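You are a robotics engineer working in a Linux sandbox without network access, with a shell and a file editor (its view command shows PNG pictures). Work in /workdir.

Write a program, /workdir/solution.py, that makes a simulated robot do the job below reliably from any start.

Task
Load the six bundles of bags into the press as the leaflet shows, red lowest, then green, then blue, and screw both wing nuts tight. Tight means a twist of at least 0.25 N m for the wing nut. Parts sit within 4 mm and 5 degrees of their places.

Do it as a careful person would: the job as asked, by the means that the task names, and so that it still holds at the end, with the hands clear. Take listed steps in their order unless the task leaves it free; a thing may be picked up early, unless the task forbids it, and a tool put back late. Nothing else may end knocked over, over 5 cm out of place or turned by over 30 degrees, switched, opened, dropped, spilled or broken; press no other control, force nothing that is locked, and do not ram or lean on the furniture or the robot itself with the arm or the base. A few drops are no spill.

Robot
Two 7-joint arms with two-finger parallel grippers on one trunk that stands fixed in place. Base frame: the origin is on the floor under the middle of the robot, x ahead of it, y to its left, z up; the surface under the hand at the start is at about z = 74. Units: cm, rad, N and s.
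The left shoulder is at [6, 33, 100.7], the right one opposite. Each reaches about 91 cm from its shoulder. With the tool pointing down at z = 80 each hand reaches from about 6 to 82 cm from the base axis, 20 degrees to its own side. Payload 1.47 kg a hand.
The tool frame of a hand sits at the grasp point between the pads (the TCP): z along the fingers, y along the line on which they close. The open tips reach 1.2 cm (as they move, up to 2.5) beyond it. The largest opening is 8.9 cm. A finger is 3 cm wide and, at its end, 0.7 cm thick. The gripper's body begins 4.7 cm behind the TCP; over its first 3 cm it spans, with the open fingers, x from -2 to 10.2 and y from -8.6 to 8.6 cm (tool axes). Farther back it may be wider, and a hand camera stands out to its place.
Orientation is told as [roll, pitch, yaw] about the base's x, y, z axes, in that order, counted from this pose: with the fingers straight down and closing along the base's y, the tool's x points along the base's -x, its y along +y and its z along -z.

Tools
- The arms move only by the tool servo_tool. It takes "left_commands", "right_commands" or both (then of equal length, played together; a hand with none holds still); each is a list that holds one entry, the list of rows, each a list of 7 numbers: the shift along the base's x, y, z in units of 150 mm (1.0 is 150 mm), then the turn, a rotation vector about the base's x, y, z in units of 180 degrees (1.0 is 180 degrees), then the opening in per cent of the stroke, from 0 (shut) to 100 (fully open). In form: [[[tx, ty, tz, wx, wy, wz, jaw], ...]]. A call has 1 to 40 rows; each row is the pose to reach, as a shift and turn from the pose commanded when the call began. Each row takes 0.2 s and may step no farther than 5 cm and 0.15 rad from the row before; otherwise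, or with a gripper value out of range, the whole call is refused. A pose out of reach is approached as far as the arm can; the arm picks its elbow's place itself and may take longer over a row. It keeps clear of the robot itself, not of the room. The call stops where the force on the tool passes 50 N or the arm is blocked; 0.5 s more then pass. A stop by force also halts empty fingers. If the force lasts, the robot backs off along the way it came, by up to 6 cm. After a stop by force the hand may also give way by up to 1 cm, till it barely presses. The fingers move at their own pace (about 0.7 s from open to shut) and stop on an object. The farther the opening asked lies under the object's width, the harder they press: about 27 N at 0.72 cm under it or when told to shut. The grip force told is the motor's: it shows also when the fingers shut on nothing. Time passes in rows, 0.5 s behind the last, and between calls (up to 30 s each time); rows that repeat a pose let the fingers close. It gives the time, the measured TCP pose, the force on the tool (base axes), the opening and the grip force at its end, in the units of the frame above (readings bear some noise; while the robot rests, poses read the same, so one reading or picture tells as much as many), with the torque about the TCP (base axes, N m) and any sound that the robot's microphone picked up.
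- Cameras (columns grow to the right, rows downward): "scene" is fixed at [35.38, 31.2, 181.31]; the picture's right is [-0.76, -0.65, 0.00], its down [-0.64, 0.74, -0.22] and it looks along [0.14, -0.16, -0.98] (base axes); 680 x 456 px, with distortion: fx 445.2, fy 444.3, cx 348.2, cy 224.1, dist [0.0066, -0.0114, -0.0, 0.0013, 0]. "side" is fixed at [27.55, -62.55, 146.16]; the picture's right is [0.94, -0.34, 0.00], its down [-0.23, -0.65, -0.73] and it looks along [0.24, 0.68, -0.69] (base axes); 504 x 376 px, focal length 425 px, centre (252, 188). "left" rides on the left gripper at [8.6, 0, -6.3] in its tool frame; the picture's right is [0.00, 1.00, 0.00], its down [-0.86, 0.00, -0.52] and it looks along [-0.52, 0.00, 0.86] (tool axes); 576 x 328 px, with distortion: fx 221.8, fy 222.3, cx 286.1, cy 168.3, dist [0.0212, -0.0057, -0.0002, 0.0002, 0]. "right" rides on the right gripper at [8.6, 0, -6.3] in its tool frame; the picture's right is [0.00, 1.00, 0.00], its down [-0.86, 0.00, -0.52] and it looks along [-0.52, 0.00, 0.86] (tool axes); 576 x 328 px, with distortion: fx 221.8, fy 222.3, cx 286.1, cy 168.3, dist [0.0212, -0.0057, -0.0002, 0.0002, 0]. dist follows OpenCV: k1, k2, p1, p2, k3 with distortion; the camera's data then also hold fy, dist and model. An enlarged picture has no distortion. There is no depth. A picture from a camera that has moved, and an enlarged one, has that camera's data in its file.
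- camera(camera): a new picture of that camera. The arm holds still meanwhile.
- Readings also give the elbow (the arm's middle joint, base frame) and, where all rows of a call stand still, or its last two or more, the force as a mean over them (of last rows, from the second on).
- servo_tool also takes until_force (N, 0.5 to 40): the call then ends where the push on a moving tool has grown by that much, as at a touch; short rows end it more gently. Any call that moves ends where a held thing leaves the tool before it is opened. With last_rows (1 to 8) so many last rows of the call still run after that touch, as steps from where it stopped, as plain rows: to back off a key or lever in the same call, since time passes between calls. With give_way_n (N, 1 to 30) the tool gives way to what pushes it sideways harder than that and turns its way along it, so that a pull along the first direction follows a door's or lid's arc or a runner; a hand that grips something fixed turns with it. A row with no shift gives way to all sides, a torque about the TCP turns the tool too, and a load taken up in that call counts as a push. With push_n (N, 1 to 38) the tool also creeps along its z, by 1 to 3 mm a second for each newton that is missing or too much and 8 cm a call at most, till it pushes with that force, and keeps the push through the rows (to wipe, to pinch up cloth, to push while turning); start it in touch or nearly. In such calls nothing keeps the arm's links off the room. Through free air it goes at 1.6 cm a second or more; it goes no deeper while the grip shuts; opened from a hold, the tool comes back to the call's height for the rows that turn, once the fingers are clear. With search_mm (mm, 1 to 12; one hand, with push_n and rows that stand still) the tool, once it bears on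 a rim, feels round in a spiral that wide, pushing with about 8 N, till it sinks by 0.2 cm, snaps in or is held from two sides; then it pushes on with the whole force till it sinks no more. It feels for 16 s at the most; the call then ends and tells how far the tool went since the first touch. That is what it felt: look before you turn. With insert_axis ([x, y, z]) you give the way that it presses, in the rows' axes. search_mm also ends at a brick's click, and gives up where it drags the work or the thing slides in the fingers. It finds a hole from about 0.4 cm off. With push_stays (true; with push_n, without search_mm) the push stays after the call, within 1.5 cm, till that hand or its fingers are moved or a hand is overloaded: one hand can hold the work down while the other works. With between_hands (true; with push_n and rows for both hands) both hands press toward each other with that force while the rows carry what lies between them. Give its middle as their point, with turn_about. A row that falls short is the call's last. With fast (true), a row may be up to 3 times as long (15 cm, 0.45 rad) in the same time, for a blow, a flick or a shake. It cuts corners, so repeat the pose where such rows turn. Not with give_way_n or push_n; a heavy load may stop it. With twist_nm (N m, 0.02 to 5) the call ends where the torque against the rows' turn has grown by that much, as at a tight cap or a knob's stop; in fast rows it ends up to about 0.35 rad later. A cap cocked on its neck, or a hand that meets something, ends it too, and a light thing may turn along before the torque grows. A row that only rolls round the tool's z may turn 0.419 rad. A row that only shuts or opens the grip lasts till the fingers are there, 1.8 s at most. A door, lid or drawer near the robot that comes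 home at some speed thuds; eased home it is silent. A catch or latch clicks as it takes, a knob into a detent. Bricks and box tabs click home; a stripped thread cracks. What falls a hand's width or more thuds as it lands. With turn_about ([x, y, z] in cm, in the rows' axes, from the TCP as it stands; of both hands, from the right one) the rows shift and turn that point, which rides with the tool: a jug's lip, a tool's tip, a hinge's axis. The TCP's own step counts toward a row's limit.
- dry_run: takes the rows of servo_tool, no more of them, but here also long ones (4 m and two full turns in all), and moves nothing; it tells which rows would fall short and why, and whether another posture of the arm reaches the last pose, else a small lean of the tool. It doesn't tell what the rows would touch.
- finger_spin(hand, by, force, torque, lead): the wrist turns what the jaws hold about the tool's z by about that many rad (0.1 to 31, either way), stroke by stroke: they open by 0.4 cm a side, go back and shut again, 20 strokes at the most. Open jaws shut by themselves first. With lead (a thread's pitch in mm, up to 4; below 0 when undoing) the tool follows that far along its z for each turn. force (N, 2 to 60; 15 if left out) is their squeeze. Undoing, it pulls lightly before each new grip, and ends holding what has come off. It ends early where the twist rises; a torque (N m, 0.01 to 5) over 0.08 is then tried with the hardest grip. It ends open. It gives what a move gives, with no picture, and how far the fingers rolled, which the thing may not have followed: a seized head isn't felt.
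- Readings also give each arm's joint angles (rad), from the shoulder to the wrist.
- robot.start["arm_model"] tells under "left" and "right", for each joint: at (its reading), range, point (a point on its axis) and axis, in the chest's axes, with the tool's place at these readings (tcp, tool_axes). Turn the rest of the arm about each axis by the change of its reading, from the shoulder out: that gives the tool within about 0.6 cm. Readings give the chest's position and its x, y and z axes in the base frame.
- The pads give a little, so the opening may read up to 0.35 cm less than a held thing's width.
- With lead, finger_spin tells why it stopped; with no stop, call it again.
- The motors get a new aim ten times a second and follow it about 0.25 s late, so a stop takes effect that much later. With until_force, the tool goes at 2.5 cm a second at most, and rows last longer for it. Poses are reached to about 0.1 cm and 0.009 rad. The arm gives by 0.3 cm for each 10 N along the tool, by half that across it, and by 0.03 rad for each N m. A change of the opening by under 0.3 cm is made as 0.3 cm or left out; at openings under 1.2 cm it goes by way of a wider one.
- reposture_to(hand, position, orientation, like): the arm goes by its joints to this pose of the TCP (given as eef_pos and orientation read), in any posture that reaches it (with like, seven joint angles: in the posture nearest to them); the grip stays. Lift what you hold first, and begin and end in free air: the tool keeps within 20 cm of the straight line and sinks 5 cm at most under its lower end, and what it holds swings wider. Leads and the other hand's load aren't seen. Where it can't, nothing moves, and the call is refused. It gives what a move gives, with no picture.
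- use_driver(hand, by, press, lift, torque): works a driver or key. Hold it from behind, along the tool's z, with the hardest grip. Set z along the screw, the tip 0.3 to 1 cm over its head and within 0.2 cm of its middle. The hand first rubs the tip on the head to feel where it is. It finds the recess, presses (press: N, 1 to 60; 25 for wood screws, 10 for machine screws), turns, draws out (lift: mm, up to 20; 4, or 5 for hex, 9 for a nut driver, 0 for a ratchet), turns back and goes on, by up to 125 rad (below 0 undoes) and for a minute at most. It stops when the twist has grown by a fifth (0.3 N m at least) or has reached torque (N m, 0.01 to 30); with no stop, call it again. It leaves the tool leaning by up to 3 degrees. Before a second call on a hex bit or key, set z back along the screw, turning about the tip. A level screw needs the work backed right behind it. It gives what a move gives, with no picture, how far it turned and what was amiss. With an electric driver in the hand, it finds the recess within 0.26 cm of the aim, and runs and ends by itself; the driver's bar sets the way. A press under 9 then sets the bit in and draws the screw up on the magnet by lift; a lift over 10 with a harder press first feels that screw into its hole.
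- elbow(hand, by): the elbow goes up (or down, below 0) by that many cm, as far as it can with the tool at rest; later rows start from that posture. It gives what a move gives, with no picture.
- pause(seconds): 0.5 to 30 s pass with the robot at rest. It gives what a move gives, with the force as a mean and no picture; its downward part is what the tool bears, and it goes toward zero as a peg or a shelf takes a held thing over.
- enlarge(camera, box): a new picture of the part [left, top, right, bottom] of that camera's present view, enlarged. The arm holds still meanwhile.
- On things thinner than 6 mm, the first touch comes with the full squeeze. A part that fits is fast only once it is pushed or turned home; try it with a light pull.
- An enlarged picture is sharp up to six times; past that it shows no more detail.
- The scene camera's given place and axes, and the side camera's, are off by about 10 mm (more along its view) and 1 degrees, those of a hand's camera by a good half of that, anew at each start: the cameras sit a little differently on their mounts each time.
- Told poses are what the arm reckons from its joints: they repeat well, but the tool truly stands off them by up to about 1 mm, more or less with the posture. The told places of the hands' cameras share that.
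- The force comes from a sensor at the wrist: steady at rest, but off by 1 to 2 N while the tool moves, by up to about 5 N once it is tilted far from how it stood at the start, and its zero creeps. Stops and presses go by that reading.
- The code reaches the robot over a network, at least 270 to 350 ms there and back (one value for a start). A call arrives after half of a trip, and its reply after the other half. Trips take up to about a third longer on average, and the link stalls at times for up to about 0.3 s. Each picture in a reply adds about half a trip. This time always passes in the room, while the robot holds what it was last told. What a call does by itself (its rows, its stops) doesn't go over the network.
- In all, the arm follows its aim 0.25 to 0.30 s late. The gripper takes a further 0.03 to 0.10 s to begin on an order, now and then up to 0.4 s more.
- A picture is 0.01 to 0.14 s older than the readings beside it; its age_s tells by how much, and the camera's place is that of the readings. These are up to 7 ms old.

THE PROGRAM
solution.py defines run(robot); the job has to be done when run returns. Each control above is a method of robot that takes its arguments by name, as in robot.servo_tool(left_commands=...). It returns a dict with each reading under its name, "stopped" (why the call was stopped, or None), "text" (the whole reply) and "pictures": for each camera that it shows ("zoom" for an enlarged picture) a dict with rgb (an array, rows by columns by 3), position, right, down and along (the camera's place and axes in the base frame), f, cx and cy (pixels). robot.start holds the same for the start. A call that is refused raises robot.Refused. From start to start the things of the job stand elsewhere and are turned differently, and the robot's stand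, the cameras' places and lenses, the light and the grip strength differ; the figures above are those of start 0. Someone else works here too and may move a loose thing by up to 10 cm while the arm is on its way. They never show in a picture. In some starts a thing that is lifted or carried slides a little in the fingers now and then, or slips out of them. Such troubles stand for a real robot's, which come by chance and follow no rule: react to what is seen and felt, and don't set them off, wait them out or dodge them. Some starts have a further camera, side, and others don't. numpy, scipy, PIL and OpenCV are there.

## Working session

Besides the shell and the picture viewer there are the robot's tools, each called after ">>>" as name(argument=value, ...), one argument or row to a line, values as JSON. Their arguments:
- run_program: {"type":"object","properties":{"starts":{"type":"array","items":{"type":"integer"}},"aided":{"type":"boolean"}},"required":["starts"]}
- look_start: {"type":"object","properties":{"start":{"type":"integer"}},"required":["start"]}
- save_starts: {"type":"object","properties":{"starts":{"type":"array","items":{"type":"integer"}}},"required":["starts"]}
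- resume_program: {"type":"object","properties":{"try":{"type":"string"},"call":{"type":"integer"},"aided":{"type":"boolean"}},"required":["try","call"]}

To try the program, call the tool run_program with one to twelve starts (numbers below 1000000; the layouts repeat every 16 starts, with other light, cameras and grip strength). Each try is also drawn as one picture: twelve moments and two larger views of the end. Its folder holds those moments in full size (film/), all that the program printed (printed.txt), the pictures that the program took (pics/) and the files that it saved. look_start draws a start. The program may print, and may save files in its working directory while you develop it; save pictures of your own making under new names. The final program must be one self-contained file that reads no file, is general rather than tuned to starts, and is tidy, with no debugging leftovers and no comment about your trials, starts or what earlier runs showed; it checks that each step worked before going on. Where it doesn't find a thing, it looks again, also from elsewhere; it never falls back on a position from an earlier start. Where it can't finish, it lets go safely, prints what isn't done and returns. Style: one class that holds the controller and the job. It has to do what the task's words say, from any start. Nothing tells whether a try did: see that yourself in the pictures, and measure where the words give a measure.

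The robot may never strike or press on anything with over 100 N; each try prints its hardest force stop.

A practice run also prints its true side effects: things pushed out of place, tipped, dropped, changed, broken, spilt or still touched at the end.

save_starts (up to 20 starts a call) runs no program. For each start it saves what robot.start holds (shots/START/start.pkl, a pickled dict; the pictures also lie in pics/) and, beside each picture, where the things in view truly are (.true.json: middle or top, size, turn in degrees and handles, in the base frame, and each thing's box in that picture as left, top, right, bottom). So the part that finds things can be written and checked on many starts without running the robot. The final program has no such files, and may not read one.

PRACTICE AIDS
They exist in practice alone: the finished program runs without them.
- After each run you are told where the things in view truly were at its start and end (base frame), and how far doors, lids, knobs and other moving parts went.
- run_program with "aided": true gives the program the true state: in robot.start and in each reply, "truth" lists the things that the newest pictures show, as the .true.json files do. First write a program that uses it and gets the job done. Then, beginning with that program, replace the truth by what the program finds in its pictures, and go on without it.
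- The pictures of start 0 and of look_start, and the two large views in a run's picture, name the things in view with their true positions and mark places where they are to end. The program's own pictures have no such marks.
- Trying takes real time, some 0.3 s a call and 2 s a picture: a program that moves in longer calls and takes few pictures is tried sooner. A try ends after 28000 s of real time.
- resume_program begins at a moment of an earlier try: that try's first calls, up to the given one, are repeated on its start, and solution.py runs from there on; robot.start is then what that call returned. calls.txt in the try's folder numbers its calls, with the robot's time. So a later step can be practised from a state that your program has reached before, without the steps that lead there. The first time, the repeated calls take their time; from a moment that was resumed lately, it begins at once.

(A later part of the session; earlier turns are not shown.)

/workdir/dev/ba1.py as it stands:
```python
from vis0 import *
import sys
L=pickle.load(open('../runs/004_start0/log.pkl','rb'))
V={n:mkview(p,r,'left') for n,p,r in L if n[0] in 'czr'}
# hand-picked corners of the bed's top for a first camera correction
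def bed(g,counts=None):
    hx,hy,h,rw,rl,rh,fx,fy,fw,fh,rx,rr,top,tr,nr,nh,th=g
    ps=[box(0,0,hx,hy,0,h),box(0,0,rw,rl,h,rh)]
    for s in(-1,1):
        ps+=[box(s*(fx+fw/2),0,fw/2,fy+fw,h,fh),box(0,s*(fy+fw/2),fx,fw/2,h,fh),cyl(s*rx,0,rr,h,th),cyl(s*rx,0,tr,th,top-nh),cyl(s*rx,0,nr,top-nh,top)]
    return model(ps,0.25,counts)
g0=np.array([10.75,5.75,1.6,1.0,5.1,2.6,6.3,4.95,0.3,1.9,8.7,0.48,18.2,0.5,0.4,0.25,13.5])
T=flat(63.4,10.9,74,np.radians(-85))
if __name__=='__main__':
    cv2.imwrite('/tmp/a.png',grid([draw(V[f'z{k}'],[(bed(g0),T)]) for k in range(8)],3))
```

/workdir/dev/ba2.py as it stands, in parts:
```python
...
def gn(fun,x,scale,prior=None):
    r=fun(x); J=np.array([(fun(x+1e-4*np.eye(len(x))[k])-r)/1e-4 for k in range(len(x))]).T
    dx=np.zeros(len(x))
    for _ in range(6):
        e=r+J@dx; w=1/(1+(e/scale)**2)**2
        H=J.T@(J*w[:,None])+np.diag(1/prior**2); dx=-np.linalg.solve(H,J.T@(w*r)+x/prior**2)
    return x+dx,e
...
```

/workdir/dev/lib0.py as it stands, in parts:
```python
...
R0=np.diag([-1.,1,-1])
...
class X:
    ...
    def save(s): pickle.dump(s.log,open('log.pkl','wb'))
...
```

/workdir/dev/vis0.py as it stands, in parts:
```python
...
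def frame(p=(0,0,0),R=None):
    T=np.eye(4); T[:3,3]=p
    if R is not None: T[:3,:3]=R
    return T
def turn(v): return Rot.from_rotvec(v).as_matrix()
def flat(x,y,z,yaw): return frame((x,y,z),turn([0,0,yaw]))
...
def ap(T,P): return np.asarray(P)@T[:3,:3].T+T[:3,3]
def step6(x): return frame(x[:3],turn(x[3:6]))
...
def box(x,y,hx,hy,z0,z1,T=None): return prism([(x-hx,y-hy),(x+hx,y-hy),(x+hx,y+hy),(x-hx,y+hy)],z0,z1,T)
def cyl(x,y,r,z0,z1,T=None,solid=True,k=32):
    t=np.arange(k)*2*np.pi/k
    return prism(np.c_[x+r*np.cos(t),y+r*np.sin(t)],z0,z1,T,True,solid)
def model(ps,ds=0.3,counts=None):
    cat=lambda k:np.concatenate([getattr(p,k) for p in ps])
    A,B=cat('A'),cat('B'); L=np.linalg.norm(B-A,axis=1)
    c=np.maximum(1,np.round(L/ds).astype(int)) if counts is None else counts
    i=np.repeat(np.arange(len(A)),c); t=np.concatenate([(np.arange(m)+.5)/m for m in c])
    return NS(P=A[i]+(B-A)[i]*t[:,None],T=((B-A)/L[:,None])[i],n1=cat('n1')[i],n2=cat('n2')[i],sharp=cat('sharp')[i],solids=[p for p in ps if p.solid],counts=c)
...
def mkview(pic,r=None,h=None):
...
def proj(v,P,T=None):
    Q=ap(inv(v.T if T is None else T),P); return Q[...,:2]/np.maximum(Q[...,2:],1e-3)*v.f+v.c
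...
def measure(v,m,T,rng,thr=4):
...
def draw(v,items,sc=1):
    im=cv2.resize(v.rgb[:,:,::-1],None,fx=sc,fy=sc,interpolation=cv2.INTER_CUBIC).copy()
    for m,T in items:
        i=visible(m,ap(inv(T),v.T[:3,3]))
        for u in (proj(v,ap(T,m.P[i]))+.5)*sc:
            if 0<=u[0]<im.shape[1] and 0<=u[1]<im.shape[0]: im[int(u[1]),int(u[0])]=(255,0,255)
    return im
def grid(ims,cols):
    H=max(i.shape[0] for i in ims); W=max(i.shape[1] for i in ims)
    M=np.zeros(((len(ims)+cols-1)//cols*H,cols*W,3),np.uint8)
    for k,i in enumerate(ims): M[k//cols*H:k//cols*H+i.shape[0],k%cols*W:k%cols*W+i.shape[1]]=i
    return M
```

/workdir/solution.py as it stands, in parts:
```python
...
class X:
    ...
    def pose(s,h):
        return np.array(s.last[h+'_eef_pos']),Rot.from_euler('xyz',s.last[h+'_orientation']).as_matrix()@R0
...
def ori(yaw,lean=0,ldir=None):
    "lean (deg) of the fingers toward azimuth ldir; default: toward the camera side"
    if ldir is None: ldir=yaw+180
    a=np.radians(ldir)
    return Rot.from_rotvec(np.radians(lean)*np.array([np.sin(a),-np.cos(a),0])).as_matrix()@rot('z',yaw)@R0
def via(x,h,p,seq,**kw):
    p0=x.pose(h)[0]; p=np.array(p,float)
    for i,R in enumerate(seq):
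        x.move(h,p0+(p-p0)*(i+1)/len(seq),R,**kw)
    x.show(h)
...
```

View /tmp/a.png

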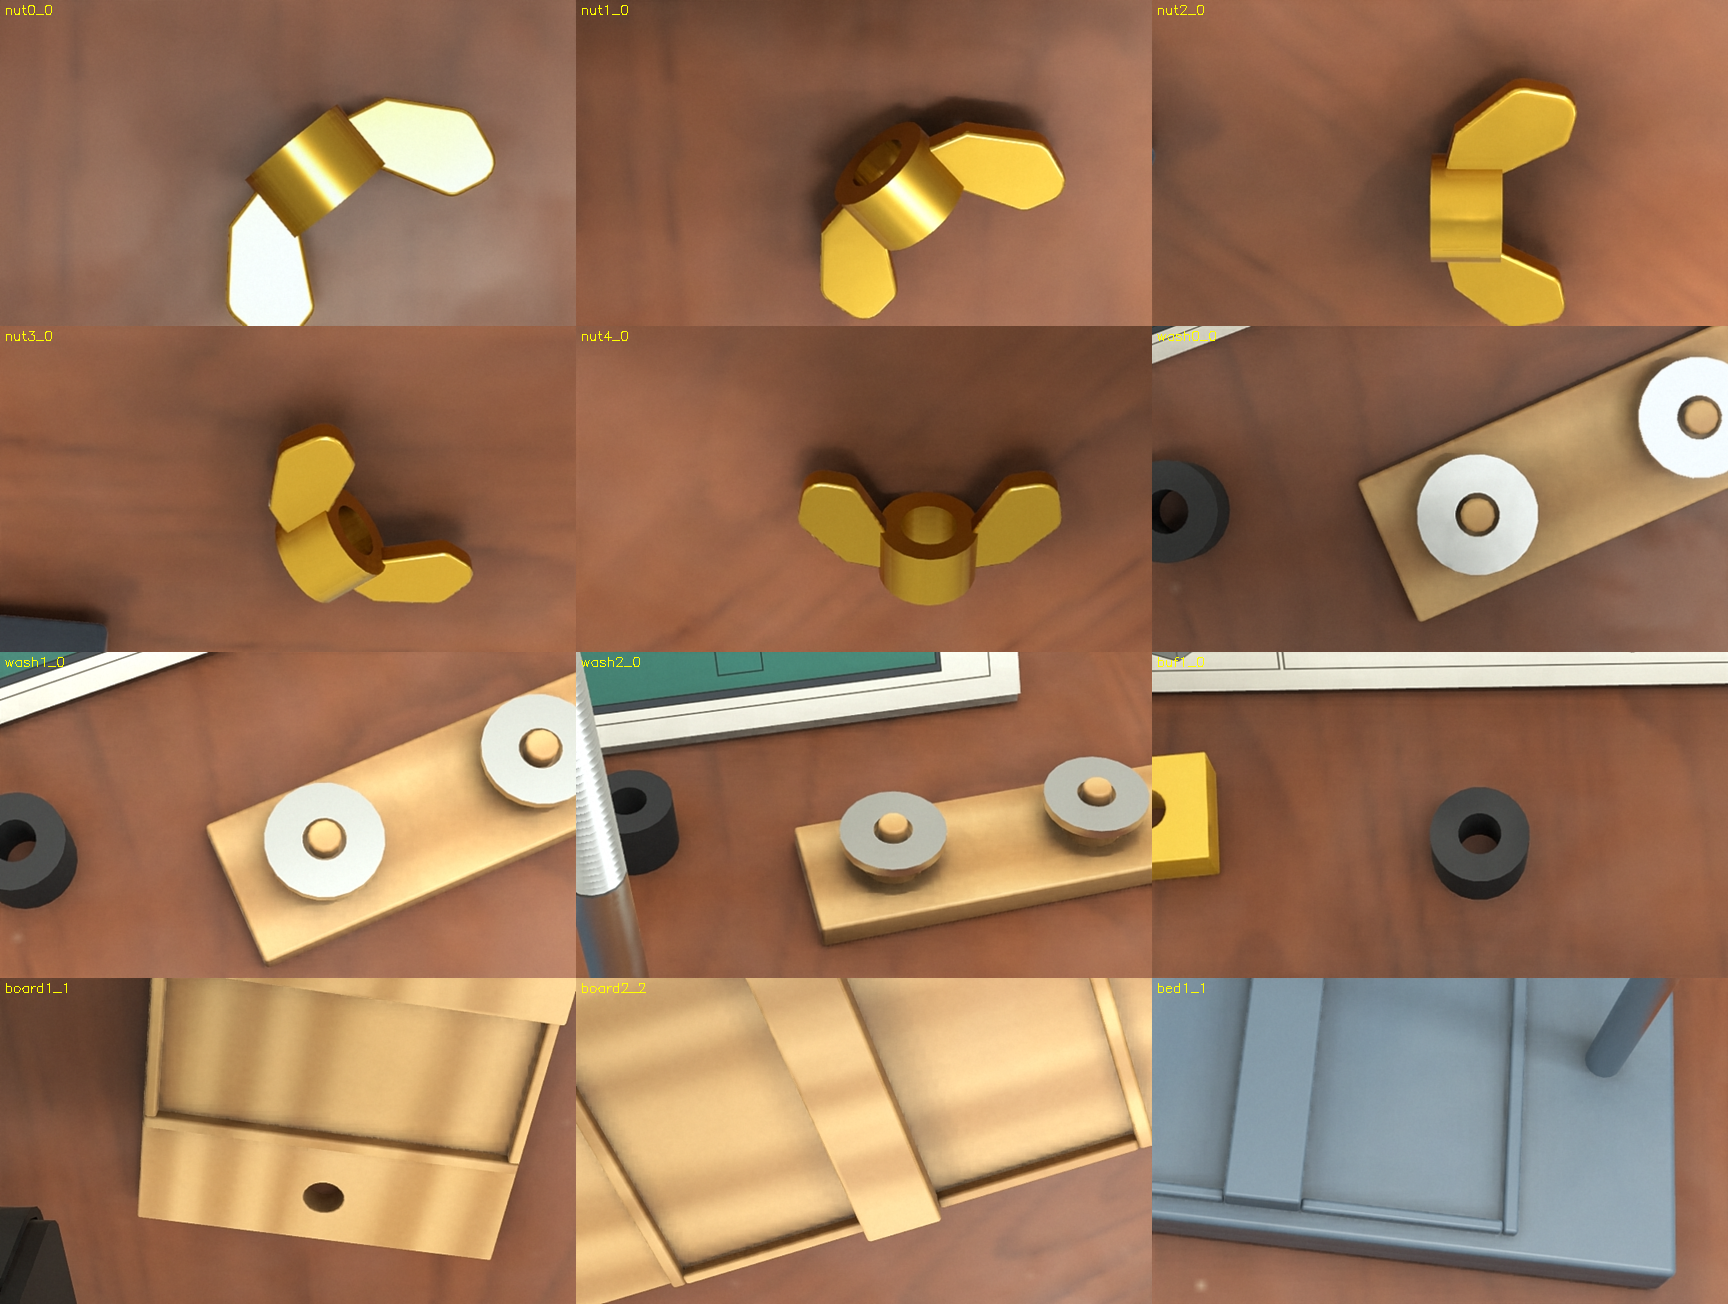

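```bash
cd /workdir; cut -c1-200 runs/005_start2/printed.txt | sed -e 's/F \[.*gap//' | head -36; cd dev; cat > kin0.py <<'EOF'
from vis0 import *
import re,ast
def mkarm(M,chest=(0,0,100.7)):
    a=np.array(M['axis'],float); a/=np.linalg.norm(a,axis=1)[:,None]
    K=np.array([np.cross(np.eye(3),v) for v in a])
    return NS(a=a,K=K,K2=K@K,p=np.array(M['point'])+chest,q0=np.array(M['at']),lim=np.array(M['range']),tool=frame(np.array(M['tcp'])+chest,Rot.from_matrix(np.array(M['tool_axes']).T).as_matrix()))
def fk(A,q):
    d=q-A.q0; Q=np.eye(3)+np.sin(d)[:,None,None]*A.K+(1-np.cos(d))[:,None,None]*A.K2
    R=np.eye(3); t=np.zeros(3); ax=np.empty((7,3)); pt=np.empty((7,3))
    for i in range(7):
        ax[i]=R@A.a[i]; pt[i]=R@A.p[i]+t; R=R@Q[i]; t=pt[i]-R@A.p[i]
    T=frame(t,R)@A.tool
    return T,np.r_[np.cross(ax,T[:3,3]-pt).T/100,ax.T],pt
def err(T,G): return np.r_[(G[:3,3]-T[:3,3])/100,Rot.from_matrix(G[:3,:3]@T[:3,:3].T).as_rotvec()]
def follow(A,q,G,n=40,lam=1e-3):
    T0=fk(A,q)[0]; e=err(T0,G); q=q.copy()
    for s in np.arange(1,n+1)/n:
        g=frame(T0[:3,3]+e[:3]*100*s,turn(e[3:]*s)@T0[:3,:3])
        for _ in range(2):
            T,J,_=fk(A,q); q+=J.T@np.linalg.solve(J@J.T+lam**2*np.eye(6),err(T,g))
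    return q
if __name__=='__main__':
    S=pickle.load(open('../shots/2/start.pkl','rb')); A=mkarm(S['arm_model']['left'])
    qs=[np.array(ast.literal_eval(re.search(r'q (\[.*?\])',l).group(1))) for l in open('../runs/005_start2/printed.txt')][1:]
    for a,b in zip(qs,qs[1:]):
        p=follow(A,a,fk(A,b)[0]); print(b,p-b,fk(A,b)[2][3].round(0))
EOF
python3 kin0.py
```

```text
 t 5.0 [24.94, -44.97, 105.06] [-0.002, 0.0, -2.098]  8.87 0.1 q [-0.089, -0.949, -0.283, 2.492, -0.229, 1.581, -1.302] None
 t 11.6 [45.0, 20.0, 104.99] [0.0, -0.002, 3.136]  8.87 0.1 q [0.494, -0.232, -0.154, 2.046, -0.035, 1.328, 0.349] None
 t 13.4 [59.83, 15.54, 101.24] [0.0, 0.537, -3.14]  8.87 0.1 q [0.45, -0.016, -0.098, 2.124, -0.349, 0.55, 0.607] None
 t 17.2 [49.54, 15.68, 98.22] [0.007, 0.965, -3.14]  8.87 0.1 q [0.286, -0.335, 0.091, 2.585, -1.698, 0.283, 1.946] None
 t 22.1 [72.76, 15.65, 100.2] [-0.003, 0.045, -3.142]  8.87 0.1 q [0.274, 0.986, -0.058, 0.457, 0.033, 1.655, 0.248] None
 t 26.5 [63.92, 9.28, 103.88] [0.003, 0.175, 1.567]  8.87 0.1 q [0.188, 0.51, 0.208, 1.178, 0.065, 1.405, -1.216] None
 t 30.2 [55.7, 12.68, 103.08] [-0.002, 0.089, 0.349]  8.87 0.0 q [0.049, 0.278, 0.374, 1.517, -0.037, 1.429, -2.374] None
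 t 36.0 [66.0, 13.05, 102.25] [-0.007, 0.264, 2.265]  8.87 0.0 q [0.18, 0.365, 0.119, 1.482, 0.112, 1.077, -0.632] None
 t 42.1 [65.2, 19.23, 104.25] [0.003, 0.257, -1.918]  8.87 0.0 q [0.487, 0.469, -0.229, 1.236, -0.155, 1.429, 1.525] None
 t 47.0 [47.65, 2.52, 97.97] [-0.002, 0.546, -3.142]  8.87 0.1 q [0.737, -0.089, -0.007, 2.257, -0.62, 0.644, 1.171] None
 t 48.8 [47.61, 2.52, 85.05] [0.005, 0.541, -3.135]  8.87 0.0 q [0.703, 0.164, -0.035, 2.328, -1.009, 0.379, 1.578] None
 t 51.2 [54.52, 2.47, 87.44] [0.002, 0.0, -3.14]  8.87 0.0 q [0.459, 0.436, 0.119, 1.737, -0.059, 0.972, 0.602] None
 t 54.0 [53.4, 0.41, 87.46] [-0.004, 0.002, 2.266]  8.87 0.1 q [0.374, 0.452, 0.269, 1.728, -0.143, 0.977, -0.18] None
 t 56.7 [51.73, -3.78, 88.27] [-0.001, -0.176, 1.571]  8.87 0.1 q [0.463, 0.59, 0.349, 1.487, -0.339, 1.237, -0.667] None
 t 59.5 [46.93, -1.49, 88.33] [-0.002, -0.178, 0.693]  8.87 0.0 q [0.295, 0.33, 0.511, 1.922, -0.417, 0.953, -1.419] None
 t 66.9 [69.29, 1.31, 98.08] [-0.009, 0.55, 2.786]  8.87 0.1 q [0.499, 0.459, -0.026, 1.606, -0.12, 0.536, 0.211] None
 t 68.0 [69.25, 1.38, 98.05] [0.006, 0.537, 2.792]  8.87 0.0 q [0.485, 0.461, -0.014, 1.597, -0.099, 0.552, 0.194] None
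 t 70.2 [62.67, 3.79, 95.54] [-0.002, 0.874, 2.789]  8.87 0.1 q [1.058, 0.319, -0.681, 2.178, -0.49, -0.187, 0.668] None
 t 72.5 [52.36, 3.68, 91.95] [0.014, 1.307, 2.979]  8.87 0.1 q [1.897, 0.948, -1.127, 2.562, 0.445, -0.756, 0.742] None
 t 76.7 [70.86, 22.04, 98.13] [-0.004, 0.544, 3.138]  8.87 0.1 q [0.778, 0.365, -0.651, 1.834, 0.223, 0.483, 0.049] None
 t 77.8 [70.84, 22.09, 97.06] [0.005, 0.541, -3.138]  8.87 0.1 q [0.766, 0.375, -0.637, 1.847, 0.244, 0.463, 0.037] None
 t 80.0 [63.21, 22.11, 96.57] [-0.009, 0.874, 3.14]  8.87 0.0 q [1.459, 0.264, -1.283, 2.402, -0.091, -0.188, 0.4] None
 t 83.5 [70.93, 39.62, 98.03] [0.01, 0.541, -3.14]  8.87 0.0 q [0.384, 0.326, -0.539, 1.845, 0.461, 0.511, -0.436] None
 t 85.6 [71.03, 39.97, 90.27] [-0.005, 0.544, 3.14]  8.87 0.0 q [0.297, 0.438, -0.419, 1.909, 0.609, 0.333, -0.569] None
 t 89.5 [63.86, 39.86, 89.86] [0.004, 0.954, -3.138]  8.87 0.0 q [-0.929, 0.442, 0.862, 2.447, 0.183, -0.564, -0.49] None
 t 92.1 [58.43, 40.31, 87.17] [0.002, 0.545, -3.135]  8.87 0.0 q [-0.565, 0.134, 0.45, 2.443, 0.269, 0.038, -0.396] None
 t 95.6 [54.05, 40.39, 87.26] [-0.047, 0.827, 3.103]  8.87 0.0 q [-1.454, 0.428, 1.393, 2.723, 0.463, -0.571, -0.789] stopped in row 4 (left hand): the arm was
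 t 100.7 [37.9, 42.92, 98.15] [-0.004, 0.543, 3.138]  8.87 0.2 q [-3.056, 0.991, 2.635, 2.885, -0.414, 0.679, -0.068] None
 t 102.2 [37.74, 43.0, 89.1] [-0.004, 0.541, 3.14]  8.87 0.2 q [-3.058, 0.766, 2.417, 3.04, -0.663, 0.302, -0.005] None
 t 105.7 [46.86, 42.97, 91.01] [0.0, -0.004, -3.138]  8.87 0.0 q [-2.36, 0.166, 2.145, 2.309, -0.173, 0.934, -0.101] None
 t 110.7 [44.22, 47.2, 90.93] [-0.002, 0.005, -2.098]  8.87 0.1 q [-2.588, 0.211, 2.26, 2.36, -0.211, 0.925, 0.855] None
 t 116.5 [41.47, 20.58, 98.03] [0.007, 0.539, -3.135]  8.87 0.0 q [-2.307, 0.719, 2.74, 2.737, -0.787, 0.719, 0.979] None
 t 118.0 [41.41, 20.62, 89.14] [-0.005, 0.54, 3.136]  8.87 0.0 q [-2.356, 0.483, 2.644, 2.838, -1.11, 0.412, 1.246] None
 t 121.6 [50.29, 20.68, 90.96] [0.002, 0.0, -3.134]  8.87 0.1 q [-1.834, -0.068, 2.093, 2.175, 0.075, 0.934, 0.222] None
 t 126.0 [47.97, 16.31, 90.92] [0.0, 0.003, 2.089]  8.87 0.0 q [-1.709, -0.014, 2.084, 2.208, 0.017, 0.925, -0.688] None
[ 0.45  -0.016 -0.098  2.124 -0.349  0.55   0.607] [ 0.018 -0.    -0.018 -0.    -0.001  0.     0.   ] [ 11.  31. 130.]
[ 0.286 -0.335  0.091  2.585 -1.698  0.283  1.946] [-0.075 -0.003  0.068 -0.002  0.004 -0.023  0.006] [  1.  34. 130.]
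[ 0.274  0.986 -0.058  0.457  0.033  1.655  0.248] [ 0.005 -0.026 -0.012  0.048  0.009 -0.022 -0.003] [ 32.  26. 113.]
[ 0.188  0.51   0.208  1.178  0.065  1.405 -1.216] [-0.034  0.004  0.052  0.    -0.026 -0.001  0.014] [ 24.  28. 124.]
[ 0.049  0.278  0.374  1.517 -0.037  1.429 -2.374] [ 0.005 -0.001 -0.006  0.     0.002 -0.    -0.001] [ 19.  30. 128.]
[ 0.18   0.365  0.119  1.482  0.112  1.077 -0.632] [-0.003  0.     0.004  0.    -0.002 -0.     0.001] [ 21.  30. 126.]
[ 0.487  0.469 -0.229  1.236 -0.155  1.429  1.525] [ 0.004  0.    -0.006  0.     0.003 -0.    -0.002] [ 22.  26. 125.]
[ 0.737 -0.089 -0.007  2.257 -0.62   0.644  1.171] [ 0.014  0.    -0.013 -0.    -0.002  0.001  0.001] [  8.  31. 130.]
[ 0.703  0.164 -0.035  2.328 -1.009  0.379  1.578] [ 0.018 -0.    -0.019  0.001  0.004 -0.002 -0.003] [ 14.  27. 129.]
[ 0.459  0.436  0.119  1.737 -0.059  0.972  0.602] [-0.053  0.003  0.062 -0.    -0.032  0.002  0.021] [ 21.  25. 125.]
[ 0.374  0.452  0.269  1.728 -0.143  0.977 -0.18 ] [ 0.    -0.    -0.001  0.     0.    -0.    -0.   ] [ 22.  25. 125.]
[ 0.463  0.59   0.349  1.487 -0.339  1.237 -0.667] [-0.001  0.     0.001 -0.    -0.     0.     0.   ] [ 23.  22. 122.]
[ 0.295  0.33   0.511  1.922 -0.417  0.953 -1.419] [ 0.002 -0.    -0.002  0.     0.001 -0.    -0.   ] [ 18.  27. 127.]
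[ 0.499  0.459 -0.026  1.606 -0.12   0.536  0.211] [-0.091  0.002  0.109 -0.003 -0.085  0.006  0.053] [ 22.  25. 125.]
[ 0.485  0.461 -0.014  1.597 -0.099  0.552  0.194] [-0. -0.  0. -0. -0.  0.  0.] [ 22.  25. 125.]
[ 1.058  0.319 -0.681  2.178 -0.49  -0.187  0.668] [ 0.    -0.001  0.007  0.005  0.042 -0.    -0.039] [ 15.  23. 127.]
[ 1.897  0.948 -1.127  2.562  0.445 -0.756  0.742] [ 0.029  0.048 -0.044  0.008 -0.056  0.019  0.084] [  2.   8. 116.]
[ 0.778  0.365 -0.651  1.834  0.223  0.483  0.049] [-0.102 -0.024  0.114  0.003 -0.09  -0.007  0.061] [ 18.  25. 127.]
[ 0.766  0.375 -0.637  1.847  0.244  0.463  0.037] [-0. -0.  0.  0. -0. -0.  0.] [ 19.  25. 126.]
[ 1.459  0.264 -1.283  2.402 -0.091 -0.188  0.4  ] [-0.002 -0.002  0.014  0.001  0.062 -0.    -0.055] [ 12.  25. 129.]
[ 0.384  0.326 -0.539  1.845  0.461  0.511 -0.436] [-0.113 -0.019  0.125  0.006 -0.078 -0.016  0.05 ] [ 20.  30. 127.]
[ 0.297  0.438 -0.419  1.909  0.609  0.333 -0.569] [ 0.009  0.002 -0.01  -0.001  0.009  0.002 -0.006] [ 23.  30. 125.]
[-0.929  0.442  0.862  2.447  0.183 -0.564 -0.49 ] [ 1.039 -0.207 -1.063 -0.329  2.424  0.753 -2.134] [ 19.  43. 126.]
[-0.565  0.134  0.45   2.443  0.269  0.038 -0.396] [-0.03   0.002  0.026  0.001 -0.026 -0.001  0.021] [ 14.  36. 129.]
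[-1.454  0.428  1.393  2.723  0.463 -0.571 -0.789] [ 0.009 -0.029 -0.025  0.006 -0.055  0.01   0.06 ] [ 13.  45. 127.]
[-3.056  0.991  2.635  2.885 -0.414  0.679 -0.068] [-0.555 -0.099  0.59  -0.001  0.841  0.004 -0.604] [-16.  37. 121.]
[-3.058  0.766  2.417  3.04  -0.663  0.302 -0.005] [-0.052 -0.021  0.085  0.013  0.14  -0.026 -0.094] [-11.  38. 125.]
[-2.36   0.166  2.145  2.309 -0.173  0.934 -0.101] [-0.187 -0.035  0.179  0.002  0.054 -0.006 -0.042] [  8.  38. 130.]
[-2.588  0.211  2.26   2.36  -0.211  0.925  0.855] [ 0.01   0.003 -0.009 -0.    -0.004  0.001  0.003] [  6.  38. 130.]
[-2.307  0.719  2.74   2.737 -0.787  0.719  0.979] [-0.121 -0.025  0.106  0.012  0.101 -0.053 -0.073] [ -3.  46. 126.]
[-2.356  0.483  2.644  2.838 -1.11   0.412  1.246] [-0.078 -0.015  0.076  0.007  0.047 -0.033 -0.032] [  1.  41. 129.]
[-1.834 -0.068  2.093  2.175  0.075  0.934  0.222] [-0.07   0.007  0.072  0.    -0.011 -0.001  0.008] [ 12.  30. 130.]
[-1.709 -0.014  2.084  2.208  0.017  0.925 -0.688] [-0.091  0.002  0.092  0.    -0.003 -0.     0.002] [ 11.  31. 130.]
```

```bash
cd /workdir/dev; cat > ba3.py <<'EOF'
from vis0 import *
from ba2 import gn
L=pickle.load(open('../runs/005_start2/log.pkl','rb'))
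V={n:mkview(p,r,'left') for n,p,r in L}
def bed(g,counts=None):
    hx,hy,h,rw,rl,rh,fx,fy,fw,fh,rx,rr,top,nr,nh,th=g
    ps=[box(0,0,hx,hy,0,h),box(0,0,rw,rl,h,rh)]
    for s in(-1,1):
        ps+=[box(s*(fx+fw/2),0,fw/2,fy+fw,h,fh),box(0,s*(fy+fw/2),fx,fw/2,h,fh),cyl(s*rx,0,rr,h,th),cyl(s*rx,0,rr,th,top-nh),cyl(s*rx,0,nr,top-nh,top)]
    return model(ps,0.25,counts)
def fitg(names,build,g0,gp,T0,Tp,D,Dp,rngs,fv=.01):
    m0=build(g0); ng=len(g0); grp=sorted({n.split('_')[0] for n in names}); x=np.zeros(12+ng+6*len(grp))
    def state(x): return frame(T0[:3,3]+x[6:9],turn(x[9:12])@T0[:3,:3]),build(g0+x[12:12+ng],m0.counts),{n:V[n].told@D@step6(x[:6])@step6(x[12+ng+6*grp.index(n.split('_')[0]):][:6]) for n in names}
    prior=np.r_[[Dp]*3,[Dp/30]*3,Tp,gp*np.ones(ng),np.tile([fv]*3+[fv/30]*3,len(grp))]
    for rng in rngs:
        T,m,C=state(x); obs={}
        for n in names:
            V[n].T=C[n]; obs[n]=measure(V[n],m,T,rng*max(1,V[n].f[0]/700))
        def fun(x):
            T,m,C=state(x); W=ap(T,m.P)
            return np.concatenate([((proj(V[n],W[i],C[n])-uv)*nn).sum(1)*w/max(1,V[n].f[0]/700) for n,(i,uv,nn,w) in obs.items() if len(i)])
        x,e=gn(fun,x,max(0.7,rng/2),prior)
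    T,m,C=state(x)
    for n in names: V[n].T=C[n]
    print(names[0],len(e),np.median(np.abs(e[e!=0])).round(3),'D',x[:6],'T',T[:3,3],np.degrees(Rot.from_matrix(T[:3,:3]).as_euler('xyz')),'\n   g',g0+x[12:12+ng])
    return D@step6(x[:6]),T,m,g0+x[12:12+ng]
if __name__=='__main__':
    g0=np.array([10.75,5.75,2.0,1.0,5.2,2.9,6.4,4.95,0.25,2.3,8.85,0.5,18.2,0.4,0.2,13.3])
    T=flat(63.9,15.6,74,np.radians(-97)); ns=[f'bed{k}_0' for k in range(7)]
    D,T,m,g=fitg(ns,bed,g0,1e-4,T,[1,1,1e-4,1e-4,1e-4,.1],np.eye(4),1,[20,16,12,10,8,6,4,3],1e-4)
    D,T,m,g=fitg(ns,bed,g0,1e-4,T,[1,1,1,1e-4,1e-4,.1],D,1,[3,3,2,2])
    ns=[n for n in V if n[:3]=='bed']
    D,T,m,g=fitg(ns,bed,g0,.02,T,[1,1,1,1e-4,1e-4,.1],D,1,[2,2,1.5,1.5,1.5])
    np.save('D2.npy',D); print(D)
    cv2.imwrite('/tmp/a.png',grid([draw(V[k],[(m,T)],1.5) for k in ['bed1_1','bed2_1','bed4_1','bed1_2']],2))
EOF
time python3 ba3.py
```

```text
bed0_0 9794 0.632 D [-0.376 -0.614 -1.326 -0.    -0.023  0.038] T [63.951 15.686 74.   ] [ -0.009  -0.006 -98.946] 
   g [10.75  5.75  2.    1.    5.2   2.9   6.4   4.95  0.25  2.3   8.85  0.5  18.2   0.4   0.2  13.3 ]
bed0_0 9790 0.425 D [-0.321  0.048 -0.141 -0.001  0.009 -0.023] T [63.924 15.715 74.164] [ -0.012  -0.013 -97.561] 
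   g [10.75  5.75  2.    1.    5.2   2.9   6.4   4.95  0.25  2.3   8.85  0.5  18.2   0.4   0.2  13.3 ]
bed0_0 13872 0.306 D [ 0.04  -0.029  0.109 -0.    -0.002  0.001] T [63.933 15.688 74.172] [ -0.018  -0.028 -97.656] 
   g [10.749  5.742  1.938  0.971  5.189  2.843  6.347  4.944  0.233  2.328  8.842  0.498 18.258  0.403  0.217 13.29 ]
[[ 1.    -0.016 -0.016 -0.657]
 [ 0.016  1.     0.001 -0.606]
 [ 0.016 -0.001  1.    -1.364]
 [ 0.     0.     0.     1.   ]]
real	0m7.054s
user	0m8.940s
sys	0m0.312s
```

View /tmp/a.png

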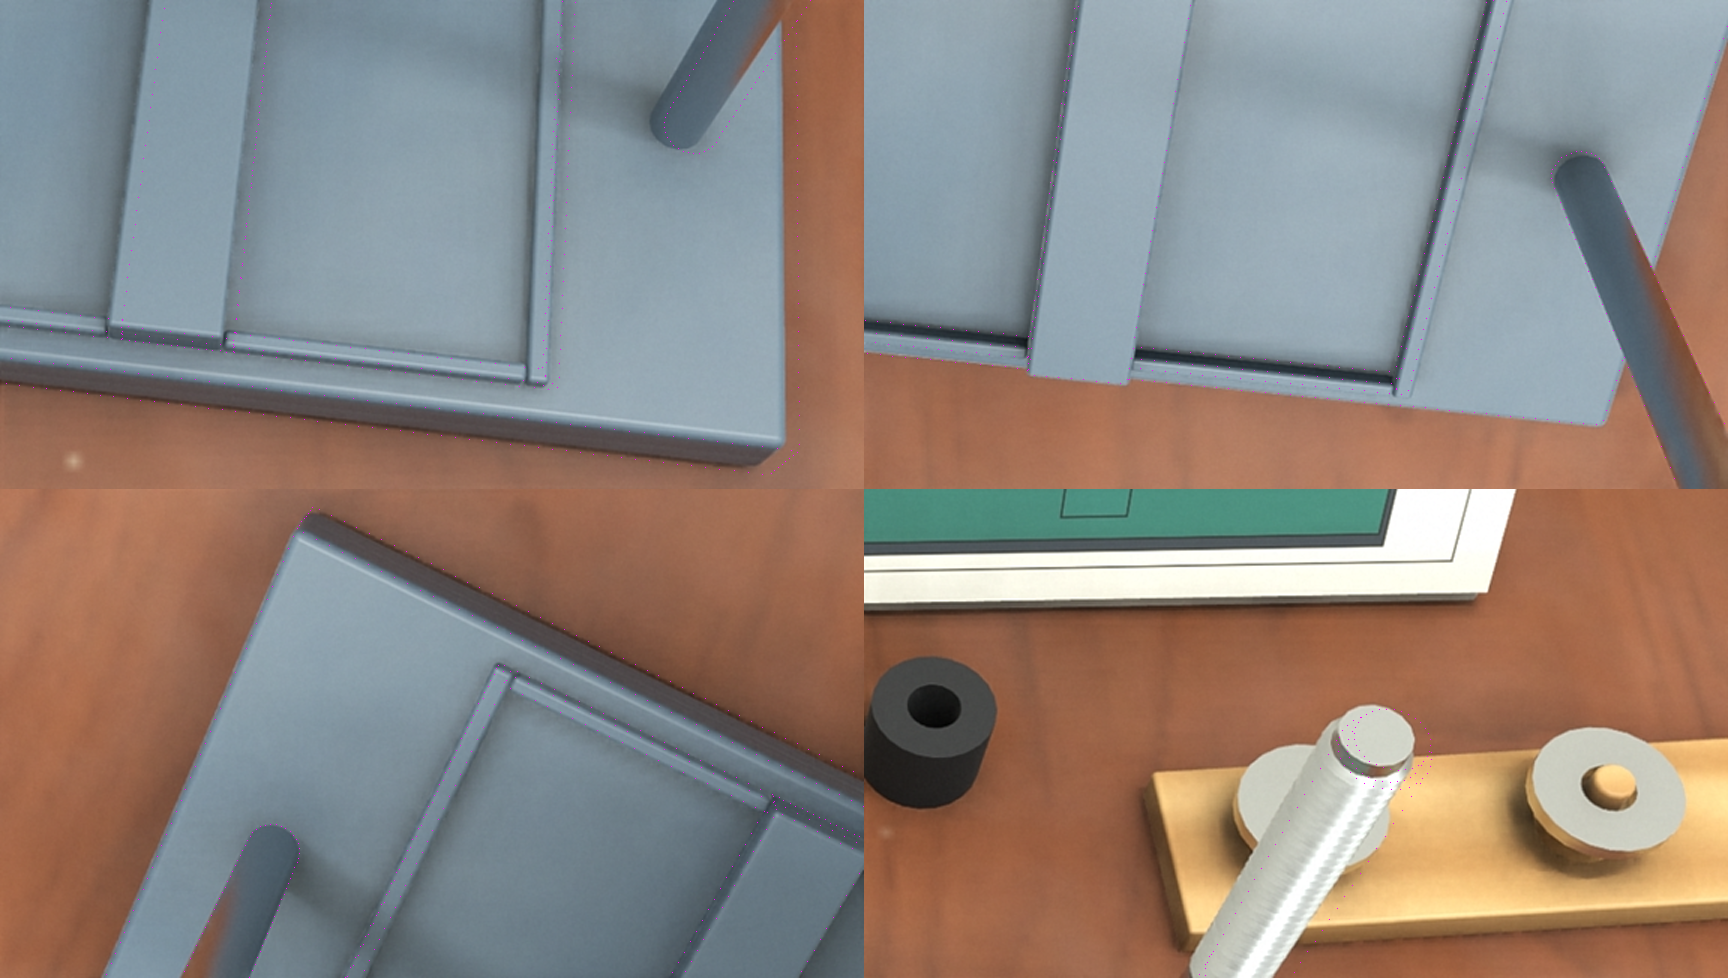

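```bash
cd /workdir; cat > dev/e4.py <<'EOF'
def run(robot):
    x=X(robot); A=mkarm(robot.start['arm_model']['left'])
    q=np.array([-0.2,0.45,0.25,1.7,0.9,0.5,2.2]); T=fk(A,q)[0]
    r=robot.reposture_to(hand='left',position=T[:3,3].tolist(),orientation=Rot.from_matrix(T[:3,:3]@R0).as_euler('xyz').tolist(),like=q.tolist())
    print(T[:3,3],q); print(r['text'])
EOF
cat dev/lib0.py dev/vis0.py > solution.py; sed -e '/^from vis0/d' -e '/^if __name__/,$d' dev/kin0.py >> solution.py; cp solution.py dev/base.py; cat dev/e4.py >> solution.py
```

```text
(no output)
```

>>> run_program(
  starts=[2],
)

```text
start 2: the program ran to its end; ended at 6 s after 1 calls; force stops 0; side effects: none; picture: runs/006_start2/film.png
truly, at the start (base frame, cm): press bed middle [63.9, 15.6, 83.1], turned -97.0 degrees; red banded bundle middle [65.4, 51.2, 75.1], turned -68.0 degrees; red banded bundle middle [88.3, -29.7, 75.1], turned -41.0 degrees; press board middle [41.9, 45.0, 74.8], turned 170.0 degrees; green banded bundle middle [59.5, -7.0, 75.1], turned -73.0 degrees; green banded bundle middle [62.5, 40.3, 75.1], turned 135.0 degrees; press board middle [41.7, -14.2, 74.8], turned 129.0 degrees; blue banded bundle middle [64.5, 31.2, 75.1], turned -90.0 degrees; blue banded bundle middle [62.8, -21.2, 75.1], turned -6.0 degrees; top board middle [45.5, 20.6, 75.1], turned -119.0 degrees; press beam middle [75.0, 39.8, 74.8], turned -85.0 degrees; rubber buffer middle [74.9, 22.1, 74.9], turned 128.0 degrees; rubber buffer middle [75.9, 7.3, 74.9], turned 25.0 degrees; washer middle [73.1, 0.0, 75.9], turned -87.0 degrees; washer middle [73.4, -6.0, 75.9], turned -87.0 degrees; wing nut middle [51.7, 2.5, 74.9], turned -51.0 degrees
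truly, at the end (base frame, cm): press bed middle [63.9, 15.6, 83.1], turned -97.0 degrees; red banded bundle middle [65.4, 51.2, 75.1], turned -68.0 degrees; red banded bundle middle [88.3, -29.7, 75.1], turned -41.0 degrees; press board middle [41.9, 45.0, 74.8], turned 170.0 degrees; green banded bundle middle [59.5, -7.0, 75.1], turned -73.0 degrees; green banded bundle middle [62.5, 40.3, 75.1], turned 135.0 degrees; press board middle [41.7, -14.2, 74.8], turned 129.0 degrees; blue banded bundle middle [64.5, 31.2, 75.1], turned -90.0 degrees; blue banded bundle middle [62.8, -21.2, 75.1], turned -6.0 degrees; top board middle [45.5, 20.6, 75.1], turned -119.0 degrees; press beam middle [75.0, 39.8, 74.8], turned -85.0 degrees; rubber buffer middle [74.9, 22.1, 74.9], turned 128.0 degrees; rubber buffer middle [75.9, 7.3, 74.9], turned 25.0 degrees; washer middle [73.1, 0.0, 75.9], turned -87.0 degrees; washer middle [73.4, -6.0, 75.9], turned -87.0 degrees; wing nut middle [51.7, 2.5, 74.9], turned -51.0 degrees
[75.705 26.745 97.322] [-0.2   0.45  0.25  1.7   0.9   0.5   2.2 ]
time_s: 6.3
left_eef_pos: [75.71, 26.73, 97.35]
left_orientation: [-0.449, -0.723, -0.059]
left_ft_force: [0.4, 0.1, 0.1]
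left_ft_torque: [0.01, 0.05, -0.07]
left_finger_gap: 8.87
left_grip_force: 0.0
left_joint angles: [-0.194, 0.449, 0.243, 1.7, 0.913, 0.503, 2.192]
left_elbow: [23.2, 35.11, 124.89]
right_eef_pos: [38.73, -5.94, 106.39]
right_orientation: [0.0, 0.0, -0.002]
right_ft_force: [0.2, -0.2, 0.2]
right_ft_torque: [0.02, 0.03, 0.0]
right_finger_gap: 8.87
right_grip_force: 0.1
right_joint angles: [0.703, -0.185, -0.01, 1.962, -0.002, 1.365, -2.447]
right_elbow: [5.88, -33.19, 130.51]
chest position: [-0.01, -0.01, 100.7]
chest axes: [[1.0, 0.0, 0.0], [0.0, 1.0, 0.0], [0.0, 0.0, 1.0]]
```

```bash
cd /workdir; ls runs/006_start2/film; cat > dev/e5.py <<'EOF'
def run(robot):
    x=X(robot); A=mkarm(robot.start['arm_model']['left'])
    via(x,'right',[25,-45,105],[ori(-60),ori(-120)])
    def rp(q):
        q=np.array(q); T=fk(A,q)[0]; t=x.last['time_s']
        try:
            x.last=robot.reposture_to(hand='left',position=T[:3,3].tolist(),orientation=Rot.from_matrix(T[:3,:3]@R0).as_euler('xyz').tolist(),like=q.tolist())
            print(T[:3,3],'dt',round(x.last['time_s']-t,1),'dq',np.array(x.last['left_joint angles'])-q,'dp',x.pose('left')[0]-T[:3,3],x.last['stopped'],x.last['text'].split('\n')[0])
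        except robot.Refused as e: print('refused',e)
    rp([0.45,-0.016,-0.098,2.124,-0.349,0.55,0.607])
    rp([0.45,-0.016,-0.098,2.124,-0.349,0.55,0.657])
    rp([0.65,-0.016,-0.298,2.124,-0.349,0.55,0.657])
    rp([0.45,0.3,-0.098,1.9,0.0,0.0,0.607])
    rp([0.45,0.3,-0.098,1.9,0.0,-0.3,-2.8])
    rp([0.45,0.3,-0.098,1.9,2.5,0.3,2.8])
    rp([0.1,0.3,0.2,1.5,0,1.3,0])
    rp([-0.3,0.3,0.5,1.5,-0.2,1.3,0])
    rp([0.459,0.436,0.119,1.737,-0.059,0.972,0.602])
    def campos():
        p=robot.enlarge(camera='left',box=[200,100,300,160])['pictures']['zoom']; return p['position'],np.array([p['right'],p['down'],p['along']]).T
    c0,C0=campos(); p0=x.pose('left')[0]; cmd=np.zeros(3)
    for d in [(0,0,0),(.03,0,0),(.03,0,0),(.03,0,0),(.03,0,0),(-.05,0,0),(-.05,0,0),(-.1,0,0),(0,.05,0),(0,.05,0),(0,.1,0),(0,-.1,0),(0,-.1,0),(0,0,2),(0,0,-2),(2,0,0),(-2,0,0),(0,2,0),(0,-2,0),(0,0,0),(0,0,-.5),(0,0,-.5)]:
        cmd+=d
        x.last=robot.servo_tool(left_commands=[[[*(np.array(d)/15),0,0,0,100]]])
        c,C=campos(); print(cmd,'read err',x.pose('left')[0]-p0-cmd,'cam err',c-c0-cmd,Rot.from_matrix(C@C0.T).as_rotvec()*1000)
    print(robot.dry_run(left_commands=[[[3,0,0,0,0,0,100]]])['text'])
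EOF
cat dev/base.py dev/e5.py > solution.py
```

```text
00_0s.png
01_0s.png
02_0s.png
03_6s.png
04_6s.png
05_6s.png
06_6s.png
07_6s.png
08_6s.png
09_6s.png
10_6s.png
11_6s.png
```

>>> run_program(
  starts=[2],
)

```text
start 2: the program ran to its end; ended at 71 s after 57 calls; force stops 0; side effects: none; picture: runs/007_start2/film.png
truly, at the start (base frame, cm): press bed middle [63.9, 15.6, 83.1], turned -97.0 degrees; red banded bundle middle [65.4, 51.2, 75.1], turned -68.0 degrees; red banded bundle middle [88.3, -29.7, 75.1], turned -41.0 degrees; press board middle [41.9, 45.0, 74.8], turned 170.0 degrees; green banded bundle middle [59.5, -7.0, 75.1], turned -73.0 degrees; green banded bundle middle [62.5, 40.3, 75.1], turned 135.0 degrees; press board middle [41.7, -14.2, 74.8], turned 129.0 degrees; blue banded bundle middle [64.5, 31.2, 75.1], turned -90.0 degrees; blue banded bundle middle [62.8, -21.2, 75.1], turned -6.0 degrees; top board middle [45.5, 20.6, 75.1], turned -119.0 degrees; press beam middle [75.0, 39.8, 74.8], turned -85.0 degrees; rubber buffer middle [74.9, 22.1, 74.9], turned 128.0 degrees; rubber buffer middle [75.9, 7.3, 74.9], turned 25.0 degrees; washer middle [73.1, 0.0, 75.9], turned -87.0 degrees; washer middle [73.4, -6.0, 75.9], turned -87.0 degrees; wing nut middle [51.7, 2.5, 74.9], turned -51.0 degrees
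truly, at the end (base frame, cm): press bed middle [63.9, 15.6, 83.1], turned -97.0 degrees; red banded bundle middle [65.4, 51.2, 75.1], turned -68.0 degrees; red banded bundle middle [88.3, -29.7, 75.1], turned -41.0 degrees; press board middle [41.9, 45.0, 74.8], turned 170.0 degrees; green banded bundle middle [59.5, -7.0, 75.1], turned -73.0 degrees; green banded bundle middle [62.5, 40.3, 75.1], turned 135.0 degrees; press board middle [41.7, -14.2, 74.8], turned 129.0 degrees; blue banded bundle middle [64.5, 31.2, 75.1], turned -90.0 degrees; blue banded bundle middle [62.8, -21.2, 75.1], turned -6.0 degrees; top board middle [45.5, 20.6, 75.1], turned -119.0 degrees; press beam middle [75.0, 39.8, 74.8], turned -85.0 degrees; rubber buffer middle [74.9, 22.1, 74.9], turned 128.0 degrees; rubber buffer middle [75.9, 7.3, 74.9], turned 25.0 degrees; washer middle [73.1, 0.0, 75.9], turned -87.0 degrees; washer middle [73.4, -6.0, 75.9], turned -87.0 degrees; wing nut middle [51.7, 2.5, 74.9], turned -51.0 degrees
me_s: 30.0
[ 63.322  27.487 104.337] dt 1.6 dq [-0.025  0.004  0.029 -0.001 -0.008  0.002  0.005] dp [ 0.028 -0.027  0.033] None time_s: 31.6
[54.494  2.477 87.469] dt 1.9 dq [-0.003 -0.001  0.005  0.003 -0.002 -0.003  0.004] dp [-0.034 -0.027 -0.039] None time_s: 33.5
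[0. 0. 0.] read err [0.01 0.02 0.05] cam err [0.01 0.01 0.01] [-0.194  0.025 -0.11 ]
[0.03 0.   0.  ] read err [-0.02  0.02  0.05] cam err [-0.02  0.01  0.01] [-0.169  0.025 -0.067]
[0.06 0.   0.  ] read err [ 0.05 -0.03  0.03] cam err [0.06 0.   0.01] [ 0.456 -0.058  0.051]
[0.09 0.   0.  ] read err [ 0.02 -0.03  0.04] cam err [0.03 0.   0.02] [ 0.38  -0.059  0.009]
[0.12 0.   0.  ] read err [-0.01 -0.03  0.04] cam err [-0.    0.    0.02] [ 0.38  -0.059  0.009]
[0.07 0.   0.  ] read err [ 0.04 -0.03  0.04] cam err [0.05 0.   0.02] [ 0.38  -0.059  0.009]
[0.02 0.   0.  ] read err [-0.01  0.01  0.05] cam err [-0.    0.    0.03] [ 0.341 -0.556  0.221]
[-0.08  0.    0.  ] read err [0.   0.05 0.03] cam err [-0.01  0.06  0.02] [ 0.475 -0.179  0.118]
[-0.08  0.05  0.  ] read err [ 0.   -0.    0.03] cam err [-0.01  0.01  0.02] [ 0.525 -0.11   0.118]
[-0.08  0.1   0.  ] read err [0.03 0.06 0.04] cam err [0.04 0.05 0.03] [ 0.331 -0.334  0.009]
[-0.08  0.2   0.  ] read err [0.07 0.02 0.02] cam err [0.06 0.03 0.02] [ 0.281 -0.334  0.009]
[-0.08  0.1   0.  ] read err [0.03 0.03 0.04] cam err [0.03 0.02 0.01] [ 0.279 -0.058  0.415]
[-0.08  0.    0.  ] read err [0.   0.02 0.06] cam err [-0.01  0.04  0.03] [ 0.287 -0.016 -0.016]
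[-0.08  0.    2.  ] read err [-0.01  0.07  0.04] cam err [0.03 0.06 0.07] [-0.017 -0.111  0.119]
[-0.08  0.    0.  ] read err [0.07 0.01 0.01] cam err [ 0.05  0.01 -0.02] [0.583 0.165 0.329]
[1.92 0.   0.  ] read err [0.06 0.01 0.09] cam err [0.06 0.02 0.04] [-0.076  0.248 -0.093]
[-0.08  0.    0.  ] read err [0.05 0.06 0.  ] cam err [-0.01  0.02  0.  ] [ 0.408 -0.667  0.102]
[-0.08  2.    0.  ] read err [0.03 0.03 0.12] cam err [0.03 0.   0.06] [ 0.245 -0.239  0.111]
[-0.08  0.    0.  ] read err [0.06 0.07 0.02] cam err [ 0.05 -0.01  0.03] [ 0.482 -0.058  0.144]
[-0.08  0.    0.  ] read err [0.03 0.03 0.04] cam err [0.05 0.02 0.03] [ 0.439 -0.058  0.22 ]
[-0.08  0.   -0.5 ] read err [0.02 0.03 0.01] cam err [0.05 0.01 0.02] [ 0.439 -0.11   0.22 ]
[-0.08  0.   -1.  ] read err [0.07 0.02 0.01] cam err [0.06 0.01 0.04] [ 0.441 -0.127  0.356]
left hand would fall short: row 1 (row 1: the arm is stretched; short by 28.6 cm and 0.0 rad; no clear posture reaches the last pose from here)
```

```bash
cd /workdir; head -12 runs/007_start2/printed.txt
```

```text
 t 5.0 [24.94, -44.97, 105.06] [-0.002, 0.0, -2.098] F [-0.4, -0.3, 0.3] T [0.03, -0.04, 0.0] gap 8.87 0.1 q [-0.089, -0.949, -0.283, 2.492, -0.229, 1.581, -1.302] None
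[ 59.857  15.574 101.213] dt 4.7 dq [ 0.095 -0.001 -0.094  0.002 -0.007 -0.002  0.006] dp [-0.037 -0.064  0.017] None time_s: 9.7
[ 59.857  15.574 101.213] dt 1.1 dq [ 0.093  0.    -0.094  0.002 -0.005  0.     0.006] dp [0.023 0.016 0.017] None time_s: 10.8
[ 59.859  15.574 101.17 ] dt 1.4 dq [-0.107  0.     0.108  0.    -0.007  0.003  0.008] dp [-0.019 -0.014  0.06 ] None time_s: 12.2
[ 71.884   8.359 104.952] dt 1.7 dq [-0.01  -0.002  0.011  0.001  0.009  0.    -0.014] dp [-0.004  0.031 -0.002] None time_s: 13.9
[ 73.1     7.659 112.555] dt 4.8 dq [ 0.109  0.007 -0.162 -0.005 -0.194 -0.004  0.222] dp [-0.02   0.001 -0.025] None time_s: 18.7
[68.653  9.745 98.174] dt 7.1 dq [-0.071 -0.002  0.075 -0.005  0.008 -0.009 -0.027] dp [-0.013 -0.005  0.026] None time_s: 25.8
[ 61.007  16.655 102.882] dt 4.2 dq [ 0.013  0.    -0.02  -0.001  0.01   0.    -0.01 ] dp [ 0.053  0.065 -0.022] None time_s: 30.0
[ 63.322  27.487 104.337] dt 1.6 dq [-0.025  0.004  0.029 -0.001 -0.008  0.002  0.005] dp [ 0.028 -0.027  0.033] None time_s: 31.6
[54.494  2.477 87.469] dt 1.9 dq [-0.003 -0.001  0.005  0.003 -0.002 -0.003  0.004] dp [-0.034 -0.027 -0.039] None time_s: 33.5
[0. 0. 0.] read err [0.01 0.02 0.05] cam err [0.01 0.01 0.01] [-0.194  0.025 -0.11 ]
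[0.03 0.   0.  ] read err [-0.02  0.02  0.05] cam err [-0.02  0.01  0.01] [-0.169  0.025 -0.067]
```

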